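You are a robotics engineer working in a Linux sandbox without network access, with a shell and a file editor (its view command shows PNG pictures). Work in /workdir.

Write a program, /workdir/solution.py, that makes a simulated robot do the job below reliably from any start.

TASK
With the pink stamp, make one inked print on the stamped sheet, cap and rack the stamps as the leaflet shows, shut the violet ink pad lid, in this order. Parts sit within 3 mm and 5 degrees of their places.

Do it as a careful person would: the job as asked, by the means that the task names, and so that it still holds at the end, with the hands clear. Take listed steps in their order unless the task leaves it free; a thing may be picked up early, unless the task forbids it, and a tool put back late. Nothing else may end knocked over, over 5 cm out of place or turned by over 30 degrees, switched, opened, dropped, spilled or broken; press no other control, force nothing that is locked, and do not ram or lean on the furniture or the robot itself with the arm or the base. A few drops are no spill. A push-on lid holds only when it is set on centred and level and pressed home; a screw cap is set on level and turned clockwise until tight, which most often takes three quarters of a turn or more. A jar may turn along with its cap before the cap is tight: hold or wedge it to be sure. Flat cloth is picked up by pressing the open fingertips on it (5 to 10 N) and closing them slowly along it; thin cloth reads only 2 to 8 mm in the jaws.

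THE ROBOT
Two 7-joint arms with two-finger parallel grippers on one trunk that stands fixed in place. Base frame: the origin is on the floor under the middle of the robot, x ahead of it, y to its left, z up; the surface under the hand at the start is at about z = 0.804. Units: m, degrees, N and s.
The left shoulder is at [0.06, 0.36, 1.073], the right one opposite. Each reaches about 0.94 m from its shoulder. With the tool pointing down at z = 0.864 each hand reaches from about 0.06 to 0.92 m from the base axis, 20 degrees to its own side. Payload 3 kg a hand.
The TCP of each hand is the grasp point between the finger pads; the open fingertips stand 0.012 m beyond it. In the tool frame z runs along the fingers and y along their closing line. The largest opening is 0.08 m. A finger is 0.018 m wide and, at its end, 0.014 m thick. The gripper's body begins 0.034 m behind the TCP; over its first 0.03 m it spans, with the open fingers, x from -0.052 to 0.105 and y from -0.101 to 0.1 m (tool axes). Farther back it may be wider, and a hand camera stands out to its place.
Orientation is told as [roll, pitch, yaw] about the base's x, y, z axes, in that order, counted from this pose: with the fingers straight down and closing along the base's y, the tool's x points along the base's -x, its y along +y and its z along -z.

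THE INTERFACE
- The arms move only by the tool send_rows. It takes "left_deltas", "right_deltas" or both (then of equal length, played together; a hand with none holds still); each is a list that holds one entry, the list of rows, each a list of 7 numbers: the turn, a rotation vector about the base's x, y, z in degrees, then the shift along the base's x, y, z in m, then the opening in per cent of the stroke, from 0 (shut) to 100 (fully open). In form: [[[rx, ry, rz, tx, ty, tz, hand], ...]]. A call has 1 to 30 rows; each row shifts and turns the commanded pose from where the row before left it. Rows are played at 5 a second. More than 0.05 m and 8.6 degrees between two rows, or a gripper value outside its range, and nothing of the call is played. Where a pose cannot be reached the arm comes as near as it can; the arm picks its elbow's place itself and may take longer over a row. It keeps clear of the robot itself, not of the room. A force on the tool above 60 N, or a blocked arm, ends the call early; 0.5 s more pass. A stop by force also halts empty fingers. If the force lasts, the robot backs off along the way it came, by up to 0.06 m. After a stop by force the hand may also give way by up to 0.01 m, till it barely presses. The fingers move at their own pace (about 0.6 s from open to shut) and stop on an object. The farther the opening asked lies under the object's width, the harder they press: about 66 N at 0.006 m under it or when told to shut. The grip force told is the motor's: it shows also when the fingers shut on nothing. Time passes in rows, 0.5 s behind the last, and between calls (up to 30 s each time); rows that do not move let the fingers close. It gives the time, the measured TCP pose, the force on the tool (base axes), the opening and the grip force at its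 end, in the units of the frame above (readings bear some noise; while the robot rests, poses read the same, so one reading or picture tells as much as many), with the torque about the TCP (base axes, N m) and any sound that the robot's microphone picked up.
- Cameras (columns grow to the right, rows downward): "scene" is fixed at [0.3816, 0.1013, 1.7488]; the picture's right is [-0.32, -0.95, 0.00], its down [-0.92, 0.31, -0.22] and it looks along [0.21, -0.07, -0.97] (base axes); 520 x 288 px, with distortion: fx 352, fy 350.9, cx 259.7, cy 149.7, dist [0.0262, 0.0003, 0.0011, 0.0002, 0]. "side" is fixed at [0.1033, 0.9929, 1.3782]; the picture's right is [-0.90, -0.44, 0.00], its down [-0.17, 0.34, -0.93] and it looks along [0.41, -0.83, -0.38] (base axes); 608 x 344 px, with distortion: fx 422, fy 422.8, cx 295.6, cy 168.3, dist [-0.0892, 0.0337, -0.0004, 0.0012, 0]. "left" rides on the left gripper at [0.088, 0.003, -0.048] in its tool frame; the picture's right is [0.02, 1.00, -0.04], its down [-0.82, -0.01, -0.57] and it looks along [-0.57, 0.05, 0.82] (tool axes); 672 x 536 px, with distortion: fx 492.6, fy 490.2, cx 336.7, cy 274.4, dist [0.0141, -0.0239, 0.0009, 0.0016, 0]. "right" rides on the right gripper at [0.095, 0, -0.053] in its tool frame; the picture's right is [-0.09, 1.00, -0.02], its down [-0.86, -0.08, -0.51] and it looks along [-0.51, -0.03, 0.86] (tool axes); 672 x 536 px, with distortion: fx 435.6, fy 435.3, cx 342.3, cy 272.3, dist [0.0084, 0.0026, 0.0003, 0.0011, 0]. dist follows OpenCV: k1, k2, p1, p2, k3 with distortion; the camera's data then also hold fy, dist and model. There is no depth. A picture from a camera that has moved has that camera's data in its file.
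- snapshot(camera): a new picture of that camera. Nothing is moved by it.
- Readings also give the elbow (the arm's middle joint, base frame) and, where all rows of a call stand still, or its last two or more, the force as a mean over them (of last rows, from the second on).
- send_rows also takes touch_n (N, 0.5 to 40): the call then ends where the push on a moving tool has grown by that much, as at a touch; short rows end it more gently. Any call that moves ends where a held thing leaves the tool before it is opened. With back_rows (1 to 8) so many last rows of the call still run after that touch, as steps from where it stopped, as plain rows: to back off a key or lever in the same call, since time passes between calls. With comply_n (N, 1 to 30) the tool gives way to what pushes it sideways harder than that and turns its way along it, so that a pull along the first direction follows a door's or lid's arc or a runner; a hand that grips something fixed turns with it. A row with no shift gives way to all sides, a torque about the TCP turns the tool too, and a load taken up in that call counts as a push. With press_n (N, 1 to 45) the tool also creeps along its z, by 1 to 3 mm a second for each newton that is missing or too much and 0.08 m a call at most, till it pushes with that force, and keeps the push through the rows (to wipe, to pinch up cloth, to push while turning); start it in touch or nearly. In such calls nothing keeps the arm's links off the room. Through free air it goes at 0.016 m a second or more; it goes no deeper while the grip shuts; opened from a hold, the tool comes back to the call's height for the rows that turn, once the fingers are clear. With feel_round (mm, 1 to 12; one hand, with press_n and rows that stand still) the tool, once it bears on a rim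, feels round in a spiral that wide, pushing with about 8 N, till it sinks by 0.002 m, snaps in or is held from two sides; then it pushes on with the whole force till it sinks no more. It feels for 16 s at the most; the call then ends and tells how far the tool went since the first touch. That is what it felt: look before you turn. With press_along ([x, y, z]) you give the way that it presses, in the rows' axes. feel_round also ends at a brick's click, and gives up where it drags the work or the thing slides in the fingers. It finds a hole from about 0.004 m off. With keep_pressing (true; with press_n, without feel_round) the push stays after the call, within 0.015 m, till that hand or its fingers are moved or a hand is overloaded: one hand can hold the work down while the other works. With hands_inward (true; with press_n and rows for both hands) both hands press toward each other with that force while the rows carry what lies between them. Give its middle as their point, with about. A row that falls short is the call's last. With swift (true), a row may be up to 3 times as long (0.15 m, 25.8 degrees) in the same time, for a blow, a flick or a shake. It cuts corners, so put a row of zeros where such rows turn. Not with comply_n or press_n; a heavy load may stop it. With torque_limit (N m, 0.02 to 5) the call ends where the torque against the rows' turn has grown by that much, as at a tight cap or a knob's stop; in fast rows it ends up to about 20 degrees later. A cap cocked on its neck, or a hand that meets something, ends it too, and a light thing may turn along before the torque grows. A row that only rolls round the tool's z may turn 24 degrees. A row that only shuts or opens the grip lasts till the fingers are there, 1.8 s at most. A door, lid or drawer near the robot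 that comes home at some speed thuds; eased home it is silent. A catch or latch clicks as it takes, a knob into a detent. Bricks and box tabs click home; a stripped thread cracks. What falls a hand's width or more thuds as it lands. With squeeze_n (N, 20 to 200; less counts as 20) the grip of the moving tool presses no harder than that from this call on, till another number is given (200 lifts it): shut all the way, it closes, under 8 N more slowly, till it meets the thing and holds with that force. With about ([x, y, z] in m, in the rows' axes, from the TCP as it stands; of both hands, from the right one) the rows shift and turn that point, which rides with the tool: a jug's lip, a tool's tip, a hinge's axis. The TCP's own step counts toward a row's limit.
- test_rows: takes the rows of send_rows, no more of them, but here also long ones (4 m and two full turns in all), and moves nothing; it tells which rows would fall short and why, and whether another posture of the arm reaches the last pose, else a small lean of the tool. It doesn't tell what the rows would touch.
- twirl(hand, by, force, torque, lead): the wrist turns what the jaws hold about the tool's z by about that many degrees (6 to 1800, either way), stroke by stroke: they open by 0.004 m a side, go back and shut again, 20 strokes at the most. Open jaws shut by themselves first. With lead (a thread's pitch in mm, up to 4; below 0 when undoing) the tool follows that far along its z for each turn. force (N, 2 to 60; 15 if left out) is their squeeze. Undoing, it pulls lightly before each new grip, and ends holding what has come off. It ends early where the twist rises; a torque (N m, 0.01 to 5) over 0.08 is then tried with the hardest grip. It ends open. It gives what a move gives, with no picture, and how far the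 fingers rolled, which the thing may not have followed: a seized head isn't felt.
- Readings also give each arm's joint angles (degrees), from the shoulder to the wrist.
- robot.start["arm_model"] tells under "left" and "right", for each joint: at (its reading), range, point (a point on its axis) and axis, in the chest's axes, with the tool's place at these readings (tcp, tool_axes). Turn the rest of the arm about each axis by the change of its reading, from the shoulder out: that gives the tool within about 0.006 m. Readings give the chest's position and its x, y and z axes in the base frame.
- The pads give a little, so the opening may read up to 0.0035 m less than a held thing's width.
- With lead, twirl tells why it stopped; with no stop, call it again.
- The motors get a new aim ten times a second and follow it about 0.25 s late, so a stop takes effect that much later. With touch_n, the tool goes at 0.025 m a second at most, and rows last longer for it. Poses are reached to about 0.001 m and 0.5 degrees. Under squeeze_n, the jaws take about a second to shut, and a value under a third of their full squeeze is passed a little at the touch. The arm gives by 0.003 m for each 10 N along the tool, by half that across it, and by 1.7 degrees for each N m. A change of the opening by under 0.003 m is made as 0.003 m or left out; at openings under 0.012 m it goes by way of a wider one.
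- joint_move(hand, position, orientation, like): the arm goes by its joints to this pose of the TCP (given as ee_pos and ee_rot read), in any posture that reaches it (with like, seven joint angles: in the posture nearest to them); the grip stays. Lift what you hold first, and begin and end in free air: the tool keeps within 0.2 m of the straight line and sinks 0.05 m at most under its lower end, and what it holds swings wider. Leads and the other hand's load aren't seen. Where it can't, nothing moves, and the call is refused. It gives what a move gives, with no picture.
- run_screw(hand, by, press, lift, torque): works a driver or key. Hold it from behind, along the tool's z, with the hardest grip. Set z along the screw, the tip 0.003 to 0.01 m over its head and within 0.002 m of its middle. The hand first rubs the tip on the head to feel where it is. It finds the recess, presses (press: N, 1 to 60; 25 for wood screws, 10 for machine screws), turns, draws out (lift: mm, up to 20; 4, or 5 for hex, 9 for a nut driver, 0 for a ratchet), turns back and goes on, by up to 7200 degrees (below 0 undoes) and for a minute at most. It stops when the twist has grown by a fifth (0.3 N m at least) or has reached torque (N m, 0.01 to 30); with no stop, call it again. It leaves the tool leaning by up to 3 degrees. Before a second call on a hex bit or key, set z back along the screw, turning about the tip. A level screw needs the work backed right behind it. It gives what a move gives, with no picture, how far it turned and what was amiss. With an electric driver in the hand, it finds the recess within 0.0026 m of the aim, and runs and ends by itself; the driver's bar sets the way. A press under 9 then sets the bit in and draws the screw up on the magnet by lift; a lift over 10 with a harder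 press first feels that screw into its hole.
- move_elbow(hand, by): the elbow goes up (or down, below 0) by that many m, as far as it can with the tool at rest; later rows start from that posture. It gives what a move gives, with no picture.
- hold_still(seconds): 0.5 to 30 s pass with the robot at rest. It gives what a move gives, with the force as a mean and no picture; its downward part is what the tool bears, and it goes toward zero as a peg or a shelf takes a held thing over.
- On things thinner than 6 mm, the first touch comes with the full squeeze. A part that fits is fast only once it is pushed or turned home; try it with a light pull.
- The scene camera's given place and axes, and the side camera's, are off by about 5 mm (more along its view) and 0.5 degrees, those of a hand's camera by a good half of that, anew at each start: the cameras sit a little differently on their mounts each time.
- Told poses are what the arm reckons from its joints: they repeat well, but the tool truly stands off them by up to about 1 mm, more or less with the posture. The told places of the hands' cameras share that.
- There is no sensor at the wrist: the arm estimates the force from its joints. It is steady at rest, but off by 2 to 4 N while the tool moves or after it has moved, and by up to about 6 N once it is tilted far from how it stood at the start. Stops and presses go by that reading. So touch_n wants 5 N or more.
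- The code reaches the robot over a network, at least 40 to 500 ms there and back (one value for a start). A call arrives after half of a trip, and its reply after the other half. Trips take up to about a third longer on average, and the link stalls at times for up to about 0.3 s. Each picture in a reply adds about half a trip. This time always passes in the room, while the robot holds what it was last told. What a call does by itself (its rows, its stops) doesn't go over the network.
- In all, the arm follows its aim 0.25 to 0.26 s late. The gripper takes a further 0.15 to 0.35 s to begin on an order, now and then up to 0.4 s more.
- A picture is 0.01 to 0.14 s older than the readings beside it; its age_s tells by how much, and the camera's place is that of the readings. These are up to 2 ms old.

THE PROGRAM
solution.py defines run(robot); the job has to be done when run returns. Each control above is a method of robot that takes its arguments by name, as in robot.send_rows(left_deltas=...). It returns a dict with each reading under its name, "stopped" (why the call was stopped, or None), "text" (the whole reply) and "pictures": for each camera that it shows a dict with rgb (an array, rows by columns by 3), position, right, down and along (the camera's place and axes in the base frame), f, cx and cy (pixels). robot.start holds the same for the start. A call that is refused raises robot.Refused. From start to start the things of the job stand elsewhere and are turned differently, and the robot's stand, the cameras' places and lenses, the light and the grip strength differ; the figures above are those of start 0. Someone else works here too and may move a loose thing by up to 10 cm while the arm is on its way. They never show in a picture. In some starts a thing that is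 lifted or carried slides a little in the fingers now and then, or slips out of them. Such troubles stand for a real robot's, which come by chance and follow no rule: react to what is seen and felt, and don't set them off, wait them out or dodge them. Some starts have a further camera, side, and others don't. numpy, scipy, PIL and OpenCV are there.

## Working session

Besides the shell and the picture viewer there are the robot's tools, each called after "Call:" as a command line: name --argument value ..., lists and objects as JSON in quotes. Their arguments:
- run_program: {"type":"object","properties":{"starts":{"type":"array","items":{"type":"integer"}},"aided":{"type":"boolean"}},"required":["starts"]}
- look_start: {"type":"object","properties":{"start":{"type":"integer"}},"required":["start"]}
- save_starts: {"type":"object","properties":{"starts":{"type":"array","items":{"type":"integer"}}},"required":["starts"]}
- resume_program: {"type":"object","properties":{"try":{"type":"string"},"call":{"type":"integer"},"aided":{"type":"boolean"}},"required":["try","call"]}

Start 0 reads:
time_s: 0.0
left_ee_pos: [0.5893, 0.3151, 1.1543]
left_ee_rot: [0.0, 0.0, -0.1]
left_ft_force: [0.0, 0.0, 0.0]
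left_torque: [0.0, 0.0, 0.0]
left_opening: 0.08
left_gripper_force: 0.1
left_joint angles: [1.4, -5.5, 3.3, 112.7, 0.4, 72.8, 4.5]
left_elbow: [0.1111, 0.3541, 1.3951]
right_ee_pos: [0.6103, -0.1767, 1.0597]
right_ee_rot: [0.0, 0.0, 0.0]
right_ft_force: [0.0, 0.0, 0.0]
right_torque: [0.0, 0.0, 0.0]
right_opening: 0.08
right_gripper_force: 0.1
right_joint angles: [13.2, 6.1, 5.4, 112.6, -0.6, 61.3, 18.9]
right_elbow: [0.1699, -0.3261, 1.3781]
chest position: [0.0, 0.0001, 1.073]
chest axes: [[1.0, 0.0, 0.0], [0.0, 1.0, 0.0], [0.0, 0.0, 1.0]]
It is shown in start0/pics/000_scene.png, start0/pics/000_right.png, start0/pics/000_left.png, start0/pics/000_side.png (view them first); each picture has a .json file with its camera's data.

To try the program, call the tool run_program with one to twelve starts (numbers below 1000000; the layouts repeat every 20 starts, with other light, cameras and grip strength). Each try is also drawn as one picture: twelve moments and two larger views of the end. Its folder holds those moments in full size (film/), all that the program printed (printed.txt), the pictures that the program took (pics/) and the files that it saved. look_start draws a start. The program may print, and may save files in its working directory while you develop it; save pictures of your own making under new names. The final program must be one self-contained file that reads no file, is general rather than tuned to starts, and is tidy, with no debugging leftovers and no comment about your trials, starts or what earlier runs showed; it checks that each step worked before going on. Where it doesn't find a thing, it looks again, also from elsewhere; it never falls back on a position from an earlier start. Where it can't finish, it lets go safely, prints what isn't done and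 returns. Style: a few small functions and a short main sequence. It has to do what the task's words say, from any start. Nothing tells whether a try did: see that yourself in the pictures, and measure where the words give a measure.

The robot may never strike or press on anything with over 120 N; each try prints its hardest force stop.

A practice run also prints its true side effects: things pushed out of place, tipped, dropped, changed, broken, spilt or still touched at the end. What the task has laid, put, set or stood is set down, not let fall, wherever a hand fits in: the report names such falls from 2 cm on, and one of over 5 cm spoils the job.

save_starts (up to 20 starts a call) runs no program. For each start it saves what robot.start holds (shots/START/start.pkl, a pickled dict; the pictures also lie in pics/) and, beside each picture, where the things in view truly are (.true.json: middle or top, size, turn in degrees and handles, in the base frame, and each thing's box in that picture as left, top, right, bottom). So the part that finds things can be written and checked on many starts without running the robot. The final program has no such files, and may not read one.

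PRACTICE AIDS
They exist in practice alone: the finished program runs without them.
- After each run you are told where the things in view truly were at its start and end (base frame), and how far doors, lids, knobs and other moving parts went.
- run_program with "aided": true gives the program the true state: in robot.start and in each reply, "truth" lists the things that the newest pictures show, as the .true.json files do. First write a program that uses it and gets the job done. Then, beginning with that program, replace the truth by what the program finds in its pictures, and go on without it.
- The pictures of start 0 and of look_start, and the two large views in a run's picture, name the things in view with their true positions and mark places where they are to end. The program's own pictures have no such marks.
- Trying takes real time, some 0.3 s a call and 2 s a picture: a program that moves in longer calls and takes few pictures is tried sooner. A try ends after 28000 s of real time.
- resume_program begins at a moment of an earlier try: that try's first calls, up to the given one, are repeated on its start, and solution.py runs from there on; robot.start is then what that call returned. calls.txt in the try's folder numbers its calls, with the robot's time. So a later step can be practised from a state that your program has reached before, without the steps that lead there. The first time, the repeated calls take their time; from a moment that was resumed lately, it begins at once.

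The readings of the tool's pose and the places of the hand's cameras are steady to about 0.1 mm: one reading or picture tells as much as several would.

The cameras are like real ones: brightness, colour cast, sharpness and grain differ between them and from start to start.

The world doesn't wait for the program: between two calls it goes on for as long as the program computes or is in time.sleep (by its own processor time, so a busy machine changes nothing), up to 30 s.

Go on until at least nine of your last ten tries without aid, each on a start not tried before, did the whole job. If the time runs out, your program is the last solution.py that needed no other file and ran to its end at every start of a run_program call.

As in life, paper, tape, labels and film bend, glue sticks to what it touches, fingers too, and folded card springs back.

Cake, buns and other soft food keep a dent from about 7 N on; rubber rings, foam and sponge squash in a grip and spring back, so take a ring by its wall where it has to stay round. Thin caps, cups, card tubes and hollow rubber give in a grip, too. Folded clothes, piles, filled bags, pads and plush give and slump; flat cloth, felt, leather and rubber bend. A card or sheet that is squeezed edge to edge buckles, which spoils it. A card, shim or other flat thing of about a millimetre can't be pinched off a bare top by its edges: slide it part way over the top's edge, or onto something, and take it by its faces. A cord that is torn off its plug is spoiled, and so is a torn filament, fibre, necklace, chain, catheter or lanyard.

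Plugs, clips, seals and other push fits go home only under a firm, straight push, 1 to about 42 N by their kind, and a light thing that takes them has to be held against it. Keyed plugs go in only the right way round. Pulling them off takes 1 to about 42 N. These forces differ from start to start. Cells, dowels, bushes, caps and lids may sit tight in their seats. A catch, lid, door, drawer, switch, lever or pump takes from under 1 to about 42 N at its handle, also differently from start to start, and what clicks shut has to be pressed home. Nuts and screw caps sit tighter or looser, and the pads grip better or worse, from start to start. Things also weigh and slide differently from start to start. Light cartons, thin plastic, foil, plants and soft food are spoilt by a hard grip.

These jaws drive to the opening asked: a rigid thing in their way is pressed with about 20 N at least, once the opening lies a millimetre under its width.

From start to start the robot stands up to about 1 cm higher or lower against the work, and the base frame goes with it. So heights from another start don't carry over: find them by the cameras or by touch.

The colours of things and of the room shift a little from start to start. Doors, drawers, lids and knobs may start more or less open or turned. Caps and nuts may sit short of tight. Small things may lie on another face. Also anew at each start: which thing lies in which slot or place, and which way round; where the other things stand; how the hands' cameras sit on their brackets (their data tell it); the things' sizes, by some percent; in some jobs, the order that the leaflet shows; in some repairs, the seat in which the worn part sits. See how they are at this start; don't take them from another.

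```bash
cd /workdir; ls -laR . | head -50; cat start0/pics/*.json
```

```text
.:
total 16
drwxr-xr-x  4 agent agent 4096 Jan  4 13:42 .
drwxr-xr-x 22 root  root  4096 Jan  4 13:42 ..
drwxr-xr-x  2 agent agent 4096 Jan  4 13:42 pics
drwxr-xr-x  3 agent agent 4096 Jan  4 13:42 start0

./pics:
total 8
drwxr-xr-x 2 agent agent 4096 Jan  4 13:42 .
drwxr-xr-x 4 agent agent 4096 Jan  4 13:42 ..

./start0:
total 12
drwxr-xr-x 3 agent agent 4096 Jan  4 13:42 .
drwxr-xr-x 4 agent agent 4096 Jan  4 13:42 ..
drwxr-xr-x 2 agent agent 4096 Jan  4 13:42 pics

./start0/pics:
total 1452
drwxr-xr-x 2 agent agent   4096 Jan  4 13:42 .
drwxr-xr-x 3 agent agent   4096 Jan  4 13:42 ..
-rw-r--r-- 1 agent agent    273 Jan  1  1970 000_left.json
-rw-r--r-- 1 agent agent 377448 Jan  1  1970 000_left.png
-rw-r--r-- 1 agent agent    274 Jan  1  1970 000_right.json
-rw-r--r-- 1 agent agent 508330 Jan  1  1970 000_right.png
-rw-r--r-- 1 agent agent    275 Jan  1  1970 000_scene.json
-rw-r--r-- 1 agent agent 246947 Jan  1  1970 000_scene.png
-rw-r--r-- 1 agent agent    276 Jan  1  1970 000_side.json
-rw-r--r-- 1 agent agent 317715 Jan  1  1970 000_side.png
{"position": [0.5005, 0.3185, 1.2029], "right": [-0.0132, 0.9989, 0.0441], "down": [0.8215, -0.0143, 0.57], "along": [0.57, 0.0438, -0.8205], "f": 492.6, "cx": 336.7, "cy": 274.4, "fy": 490.2, "dist": [0.0141, -0.0239, 0.0009, 0.0016, 0], "model": "radial", "age_s": 0.125}{"position": [0.5158, -0.1774, 1.1137], "right": [0.088, 0.996, 0.0191], "down": [0.8549, -0.0853, 0.5116], "along": [0.5112, -0.0287, -0.8589], "f": 435.6, "cx": 342.3, "cy": 272.3, "fy": 435.3, "dist": [0.0084, 0.0026, 0.0003, 0.0011, 0], "model": "radial", "age_s": 0.12}{"position": [0.3816, 0.1013, 1.7488], "right": [-0.3215, -0.9469, 0.0], "down": [-0.9232, 0.3135, -0.2223],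 "along": [0.2105, -0.0715, -0.975], "f": 352.0, "cx": 259.7, "cy": 149.7, "fy": 350.9, "dist": [0.0262, 0.0003, 0.0011, 0.0002, 0], "model": "radial", "age_s": 0.106}{"position": [0.1033, 0.9929, 1.3782], "right": [-0.8966, -0.4428, 0.0], "down": [-0.1672, 0.3386, -0.9259], "along": [0.41, -0.8302, -0.3776], "f": 422.0, "cx": 295.6, "cy": 168.3, "fy": 422.8, "dist": [-0.0892, 0.0337, -0.0004, 0.0012, 0], "model": "radial", "age_s": 0.102}
```

View /workdir/start0/pics/000_scene.png

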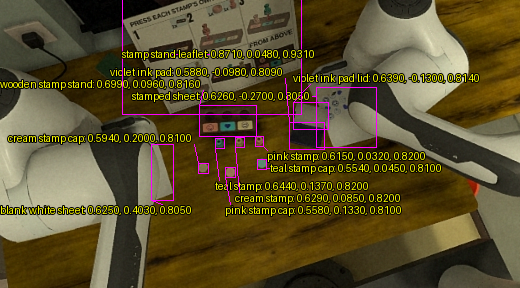

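View /workdir/start0/pics/000_right.png

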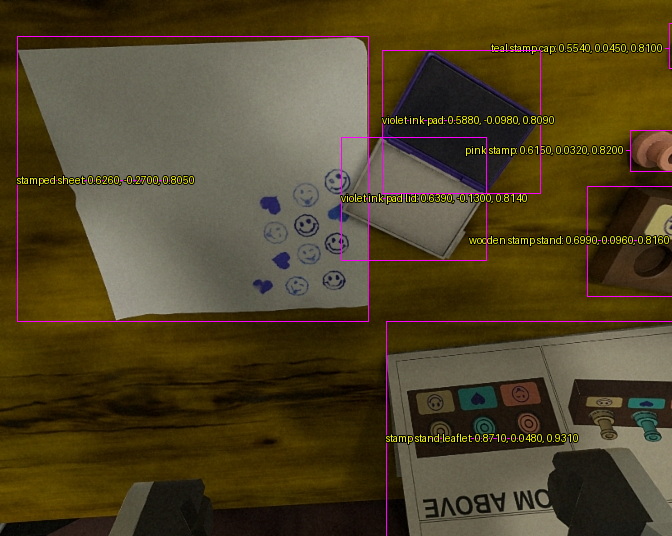

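View /workdir/start0/pics/000_left.png

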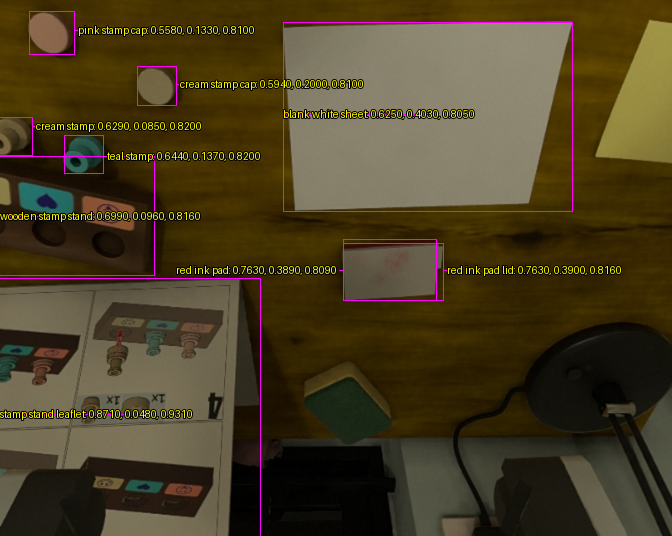

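View /workdir/start0/pics/000_side.png

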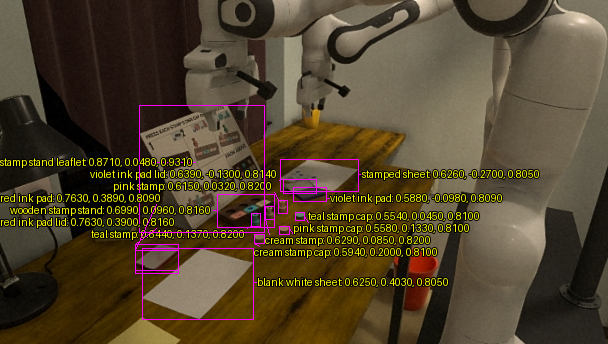

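Call:
save_starts --starts '[0,1,2,3,4,5,6,7,8,9,10,11,12,13,14,15,16,17,18,19]'

```text
shots/0: start.pkl, pics/000_scene.true.json, pics/000_right.true.json, pics/000_left.true.json, pics/000_side.true.json
shots/1: start.pkl, pics/000_scene.true.json, pics/000_right.true.json, pics/000_left.true.json, pics/000_side.true.json
shots/2: start.pkl, pics/000_scene.true.json, pics/000_right.true.json, pics/000_left.true.json, pics/000_side.true.json
shots/3: start.pkl, pics/000_scene.true.json, pics/000_right.true.json, pics/000_left.true.json, pics/000_side.true.json
shots/4: start.pkl, pics/000_scene.true.json, pics/000_right.true.json, pics/000_left.true.json, pics/000_side.true.json
shots/5: start.pkl, pics/000_scene.true.json, pics/000_right.true.json, pics/000_left.true.json, pics/000_side.true.json
shots/6: start.pkl, pics/000_scene.true.json, pics/000_right.true.json, pics/000_left.true.json, pics/000_side.true.json
shots/7: start.pkl, pics/000_scene.true.json, pics/000_right.true.json, pics/000_left.true.json, pics/000_side.true.json
shots/8: start.pkl, pics/000_scene.true.json, pics/000_right.true.json, pics/000_left.true.json, pics/000_side.true.json
shots/9: start.pkl, pics/000_scene.true.json, pics/000_right.true.json, pics/000_left.true.json, pics/000_side.true.json
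shots/10: start.pkl, pics/000_scene.true.json, pics/000_right.true.json, pics/000_left.true.json, pics/000_side.true.json
shots/11: start.pkl, pics/000_scene.true.json, pics/000_right.true.json, pics/000_left.true.json, pics/000_side.true.json
shots/12: start.pkl, pics/000_scene.true.json, pics/000_right.true.json, pics/000_left.true.json, pics/000_side.true.json
shots/13: start.pkl, pics/000_scene.true.json, pics/000_right.true.json, pics/000_left.true.json, pics/000_side.true.json
shots/14: start.pkl, pics/000_scene.true.json, pics/000_right.true.json, pics/000_left.true.json, pics/000_side.true.json
shots/15: start.pkl, pics/000_scene.true.json, pics/000_right.true.json, pics/000_left.true.json, pics/000_side.true.json
shots/16: start.pkl, pics/000_scene.true.json, pics/000_right.true.json, pics/000_left.true.json, pics/000_side.true.json
shots/17: start.pkl, pics/000_scene.true.json, pics/000_right.true.json, pics/000_left.true.json, pics/000_side.true.json
shots/18: start.pkl, pics/000_scene.true.json, pics/000_right.true.json, pics/000_left.true.json, pics/000_side.true.json
shots/19: start.pkl, pics/000_scene.true.json, pics/000_right.true.json, pics/000_left.true.json, pics/000_side.true.json
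```

```bash
cd /workdir; ls shots/0 shots/0/pics; cat shots/0/pics/000_scene.true.json; echo; cat shots/0/pics/000_left.true.json; echo; python3 -c "
import pickle
d=pickle.load(open('shots/0/start.pkl','rb'))
for k,v in d.items():
    if k=='pictures':
        for c,p in v.items(): print(c,{a:(b if a!='rgb' else b.shape) for a,b in p.items()})
    else: print(k,v)
"; nproc; free -g; python3 -c "import cv2,scipy,numpy;print(cv2.__version__,scipy.__version__,numpy.__version__)"; python3 --version; pip list 2>/dev/null
```

```text
shots/0:
pics
start.pkl

shots/0/pics:
000_left.json
000_left.png
000_left.true.json
000_right.json
000_right.png
000_right.true.json
000_scene.json
000_scene.png
000_scene.true.json
000_side.json
000_side.png
000_side.true.json
{"time_s": 0.0, "things": [{"name": "pink stamp", "centre": [0.615, 0.032, 0.82], "size": [0.024, 0.024, 0.032], "yaw": -66.0, "tilt": 180, "foot_top_z": [0.804, 0.836], "box": [255, 136, 263, 146]}, {"name": "stamped sheet", "centre": [0.626, -0.27, 0.805], "corners": [[0.732, -0.168, 0.805], [0.533, -0.16, 0.807], [0.519, -0.372, 0.805], [0.724, -0.383, 0.808]], "top_z": 0.808, "own_corners": [[0.533, -0.16, 0.807], [0.519, -0.372, 0.805], [0.724, -0.383, 0.808], [0.732, -0.168, 0.805]], "lies_open": 1.0, "box": [316, 87, 376, 147]}, {"name": "wooden stamp stand", "centre": [0.699, 0.096, 0.816], "size": [0.156, 0.072, 0.024], "yaw": -105.0, "tilt": 0, "foot_top_z": [0.804, 0.828], "box": [199, 105, 256, 136]}, {"name": "teal stamp", "centre": [0.644, 0.137, 0.82], "size": [0.024, 0.024, 0.032], "yaw": 71.0, "tilt": 180, "foot_top_z": [0.804, 0.836], "box": [215, 138, 224, 148]}, {"name": "cream stamp", "centre": [0.629, 0.085, 0.82], "size": [0.024, 0.024, 0.032], "yaw": 82.0, "tilt": 180, "foot_top_z": [0.804, 0.836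], "box": [235, 137, 244, 147]}, {"name": "pink stamp cap", "centre": [0.558, 0.133, 0.81], "size": [0.026, 0.026, 0.01], "yaw": -86.0, "tilt": 0, "foot_top_z": [0.804, 0.815], "box": [225, 167, 235, 177]}, {"name": "teal stamp cap", "centre": [0.554, 0.045, 0.81], "size": [0.026, 0.026, 0.01], "yaw": -99.0, "tilt": 0, "foot_top_z": [0.804, 0.815], "box": [257, 159, 266, 169]}, {"name": "cream stamp cap", "centre": [0.594, 0.2, 0.81], "size": [0.026, 0.026, 0.01], "yaw": -103.0, "tilt": 0, "foot_top_z": [0.804, 0.815], "box": [198, 163, 208, 173]}, {"name": "violet ink pad lid", "centre": [0.639, -0.13, 0.814], "handles": [[0.675, -0.099, 0.815]], "moves": "turns", "axis": [0.54, 0.84, 0.0], "pivot": [0.613, -0.114, 0.813], "now": 173.4, "shut_open": [0.0, 178.0], "box": [293, 102, 328, 129]}, {"name": "violet ink pad", "centre": [0.588, -0.098, 0.809], "size": [0.088, 0.057, 0.01], "yaw": -123.0, "tilt": 0, "foot_top_z": [0.804, 0.815], "box": [289, 122, 324, 149]}, {"name": "blank white sheet", "centre": [0.625, 0.403, 0.805], "corners": [[0.702, 0.301, 0.805], [0.696, 0.511, 0.805], [0.548, 0.506, 0.807], [0.554, 0.297, 0.808]], "top_z": 0.808, "own_corners": [[0.548, 0.506, 0.807], [0.554, 0.297, 0.808], [0.702, 0.301, 0.805], [0.696, 0.511, 0.805]], "lies_open": 1.0, "box": [151, 144, 173, 200]}, {"name": "stamp stand leaflet", "centre": [0.871, 0.048, 0.931], "size": [0.401, 0.184, 0.253], "yaw": -88.0, "tilt": 0, "foot_top_z": [0.804, 1.057], "box": [122, -1, 301, 114]}, {"name": "red ink pad lid", "centre": [0.763, 0.39, 0.816], "handles": [[0.745, 0.434, 0.816]], "moves": "turns", "axis": [-0.07, 1.0, 0.0], "pivot": [0.793, 0.391, 0.813], "now": -0.0, "shut_open": [0.0, 178.0]}, {"name": "red ink pad", "centre": [0.763, 0.389, 0.809], "size": [0.088, 0.057, 0.01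], "yaw": -86.0, "tilt": 0, "foot_top_z": [0.804, 0.815]}]}
{"time_s": 0.0, "things": [{"name": "pink stamp", "centre": [0.615, 0.032, 0.82], "size": [0.024, 0.024, 0.032], "yaw": -66.0, "tilt": 180, "foot_top_z": [0.804, 0.836]}, {"name": "stamped sheet", "centre": [0.626, -0.27, 0.805], "corners": [[0.732, -0.168, 0.805], [0.533, -0.16, 0.807], [0.519, -0.372, 0.805], [0.724, -0.383, 0.808]], "top_z": 0.808, "own_corners": [[0.533, -0.16, 0.807], [0.519, -0.372, 0.805], [0.724, -0.383, 0.808], [0.732, -0.168, 0.805]], "lies_open": 1.0}, {"name": "wooden stamp stand", "centre": [0.699, 0.096, 0.816], "size": [0.156, 0.072, 0.024], "yaw": -105.0, "tilt": 0, "foot_top_z": [0.804, 0.828], "box": [-13, 156, 154, 275]}, {"name": "teal stamp", "centre": [0.644, 0.137, 0.82], "size": [0.024, 0.024, 0.032], "yaw": 71.0, "tilt": 180, "foot_top_z": [0.804, 0.836], "box": [64, 135, 103, 173]}, {"name": "cream stamp", "centre": [0.629, 0.085, 0.82], "size": [0.024, 0.024, 0.032], "yaw": 82.0, "tilt": 180, "foot_top_z": [0.804, 0.836], "box": [-12, 117, 32, 155]}, {"name": "pink stamp cap", "centre": [0.558, 0.133, 0.81], "size": [0.026, 0.026, 0.01], "yaw": -86.0, "tilt": 0, "foot_top_z": [0.804, 0.815], "box": [29, 11, 74, 54]}, {"name": "teal stamp cap", "centre": [0.554, 0.045, 0.81], "size": [0.026, 0.026, 0.01], "yaw": -99.0, "tilt": 0, "foot_top_z": [0.804, 0.815]}, {"name": "cream stamp cap", "centre": [0.594, 0.2, 0.81], "size": [0.026, 0.026, 0.01], "yaw": -103.0, "tilt": 0, "foot_top_z": [0.804, 0.815], "box": [137, 66, 176, 105]}, {"name": "violet ink pad lid", "centre": [0.639, -0.13, 0.814], "handles": [[0.675, -0.099, 0.815]], "moves": "turns", "axis": [0.54, 0.84, 0.0], "pivot": [0.613, -0.114, 0.813], "now": 173.4, "shut_open": [0.0, 178.0]}, {"name": "violet ink pad",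 "centre": [0.588, -0.098, 0.809], "size": [0.088, 0.057, 0.01], "yaw": -123.0, "tilt": 0, "foot_top_z": [0.804, 0.815]}, {"name": "blank white sheet", "centre": [0.625, 0.403, 0.805], "corners": [[0.702, 0.301, 0.805], [0.696, 0.511, 0.805], [0.548, 0.506, 0.807], [0.554, 0.297, 0.808]], "top_z": 0.808, "own_corners": [[0.548, 0.506, 0.807], [0.554, 0.297, 0.808], [0.702, 0.301, 0.805], [0.696, 0.511, 0.805]], "lies_open": 1.0, "box": [283, 22, 572, 211]}, {"name": "stamp stand leaflet", "centre": [0.871, 0.048, 0.931], "size": [0.401, 0.184, 0.253], "yaw": -88.0, "tilt": 0, "foot_top_z": [0.804, 1.057], "box": [-13, 278, 260, 554]}, {"name": "red ink pad lid", "centre": [0.763, 0.39, 0.816], "handles": [[0.745, 0.434, 0.816]], "moves": "turns", "axis": [-0.07, 1.0, 0.0], "pivot": [0.793, 0.391, 0.813], "now": -0.0, "shut_open": [0.0, 178.0], "box": [343, 243, 443, 300]}, {"name": "red ink pad", "centre": [0.763, 0.389, 0.809], "size": [0.088, 0.057, 0.01], "yaw": -86.0, "tilt": 0, "foot_top_z": [0.804, 0.815], "box": [343, 239, 436, 300]}]}
stopped None
text time_s: 0.0
left_ee_pos: [0.5893, 0.3151, 1.1543]
left_ee_rot: [0.0, 0.0, -0.1]
left_ft_force: [0.0, 0.0, 0.0]
left_torque: [0.0, 0.0, 0.0]
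left_opening: 0.08
left_gripper_force: 0.1
left_joint angles: [1.4, -5.5, 3.3, 112.7, 0.4, 72.8, 4.5]
left_elbow: [0.1111, 0.3541, 1.3951]
right_ee_pos: [0.6103, -0.1767, 1.0597]
right_ee_rot: [0.0, 0.0, 0.0]
right_ft_force: [0.0, 0.0, 0.0]
right_torque: [0.0, 0.0, 0.0]
right_opening: 0.08
right_gripper_force: 0.1
right_joint angles: [13.2, 6.1, 5.4, 112.6, -0.6, 61.3, 18.9]
right_elbow: [0.1699, -0.3261, 1.3781]
chest position: [0.0, 0.0001, 1.073]
chest axes: [[1.0, 0.0, 0.0], [0.0, 1.0, 0.0], [0.0, 0.0, 1.0]]
time_s 0.0
left_ee_pos [0.5893, 0.3151, 1.1543]
left_ee_rot [0.0, 0.0, -0.1]
left_ft_force [0.0, 0.0, 0.0]
left_torque [0.0, 0.0, 0.0]
left_opening 0.08
left_gripper_force 0.1
left_joint angles [1.4, -5.5, 3.3, 112.7, 0.4, 72.8, 4.5]
left_elbow [0.1111, 0.3541, 1.3951]
right_ee_pos [0.6103, -0.1767, 1.0597]
right_ee_rot [0.0, 0.0, 0.0]
right_ft_force [0.0, 0.0, 0.0]
right_torque [0.0, 0.0, 0.0]
right_opening 0.08
right_gripper_force 0.1
right_joint angles [13.2, 6.1, 5.4, 112.6, -0.6, 61.3, 18.9]
right_elbow [0.1699, -0.3261, 1.3781]
chest position [0.0, 0.0001, 1.073]
chest axes [[1.0, 0.0, 0.0], [0.0, 1.0, 0.0], [0.0, 0.0, 1.0]]
scene {'position': array([0.3816, 0.1013, 1.7488]), 'right': array([-0.3215, -0.9469,  0.    ]), 'down': array([-0.9232,  0.3135, -0.2223]), 'along': array([ 0.2105, -0.0715, -0.975 ]), 'f': 352.0, 'cx': 259.7, 'cy': 149.7, 'fy': 350.9, 'dist': array([0.0262, 0.0003, 0.0011, 0.0002, 0.    ]), 'model': 'radial', 'age_s': 0.106, 'rgb': (288, 520, 3)}
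right {'position': array([ 0.5158, -0.1774,  1.1137]), 'right': array([0.088 , 0.996 , 0.0191]), 'down': array([ 0.8549, -0.0853,  0.5116]), 'along': array([ 0.5112, -0.0287, -0.8589]), 'f': 435.6, 'cx': 342.3, 'cy': 272.3, 'fy': 435.3, 'dist': array([0.0084, 0.0026, 0.0003, 0.0011, 0.    ]), 'model': 'radial', 'age_s': 0.12, 'rgb': (536, 672, 3)}
left {'position': array([0.5005, 0.3185, 1.2029]), 'right': array([-0.0132,  0.9989,  0.0441]), 'down': array([ 0.8215, -0.0143,  0.57  ]), 'along': array([ 0.57  ,  0.0438, -0.8205]), 'f': 492.6, 'cx': 336.7, 'cy': 274.4, 'fy': 490.2, 'dist': array([ 0.0141, -0.0239,  0.0009,  0.0016,  0.    ]), 'model': 'radial', 'age_s': 0.125, 'rgb': (536, 672, 3)}
side {'position': array([0.1033, 0.9929, 1.3782]), 'right': array([-0.8966, -0.4428,  0.    ]), 'down': array([-0.1672,  0.3386, -0.9259]), 'along': array([ 0.41  , -0.8302, -0.3776]), 'f': 422.0, 'cx': 295.6, 'cy': 168.3, 'fy': 422.8, 'dist': array([-0.0892,  0.0337, -0.0004,  0.0012,  0.    ]), 'model': 'radial', 'age_s': 0.102, 'rgb': (344, 608, 3)}
arm_model {'left': {'at': [1.45, -5.53, 3.26, 112.66, 0.36, 72.81, 4.53], 'range': [[-164.0, 164.0], [-99.0, 99.0], [-164.0, 164.0], [6.0, 174.0], [-164.0, 164.0], [-33.0, 179.0], [-209.0, 119.0]], 'point': [[0.06, 0.36, 0.0], [0.06, 0.36, 0.0], [0.0296, 0.3608, 0.3145], [0.1114, 0.354, 0.3225], [0.5014, 0.3222, 0.2881], [0.5014, 0.3222, 0.2881], [0.5892, 0.3151, 0.1812]], 'axis': [[0.0, 0.0, -1.0], [0.0252, 0.9997, 0.0], [0.0963, -0.0024, -0.9953], [0.0818, 0.9966, 0.0055], [-0.9525, 0.0766, 0.2947], [0.08, 0.9968, -0.0006], [-0.0008, 0.0006, 1.0]], 'slides': [False, False, False, False, False, False, False], 'tcp': [0.5892, 0.315, 0.0812], 'tool_axes': [[-1.0, 0.0009, -0.0008], [0.0009, 1.0, -0.0006], [0.0008, -0.0006, -1.0]]}, 'right':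 {'at': [13.2, 6.1, 5.4, 112.6, -0.64, 61.33, 18.86], 'range': [[-164.0, 164.0], [-99.0, 99.0], [-164.0, 164.0], [6.0, 174.0], [-164.0, 164.0], [-33.0, 179.0], [-209.0, 119.0]], 'point': [[0.06, -0.36, 0.0], [0.06, -0.36, 0.0], [0.0927, -0.3523, 0.3142], [0.1704, -0.3261, 0.3055], [0.527, -0.2052, 0.1936], [0.527, -0.2052, 0.1936], [0.6102, -0.1767, 0.0866]], 'axis': [[0.0, 0.0, 1.0], [-0.2284, 0.9736, 0.0], [0.1035, 0.0243, 0.9943], [-0.3185, 0.9479, 0.01], [0.8301, 0.284, -0.4798], [-0.3236, 0.9462, 0.0002], [-0.0002, 0.0001, -1.0]], 'slides': [False, False, False, False, False, False, False], 'tcp': [0.6102, -0.1767, -0.0134], 'tool_axes': [[-1.0, -0.0004, 0.0002], [-0.0004, 1.0, 0.0001], [-0.0002, 0.0001, -1.0]]}}
2
               total        used        free      shared  buff/cache   available
Mem:               3           0           3           0           0           3
Swap:              0           0           0
4.12.0 1.16.1 2.3.5
Python 3.13.15
```

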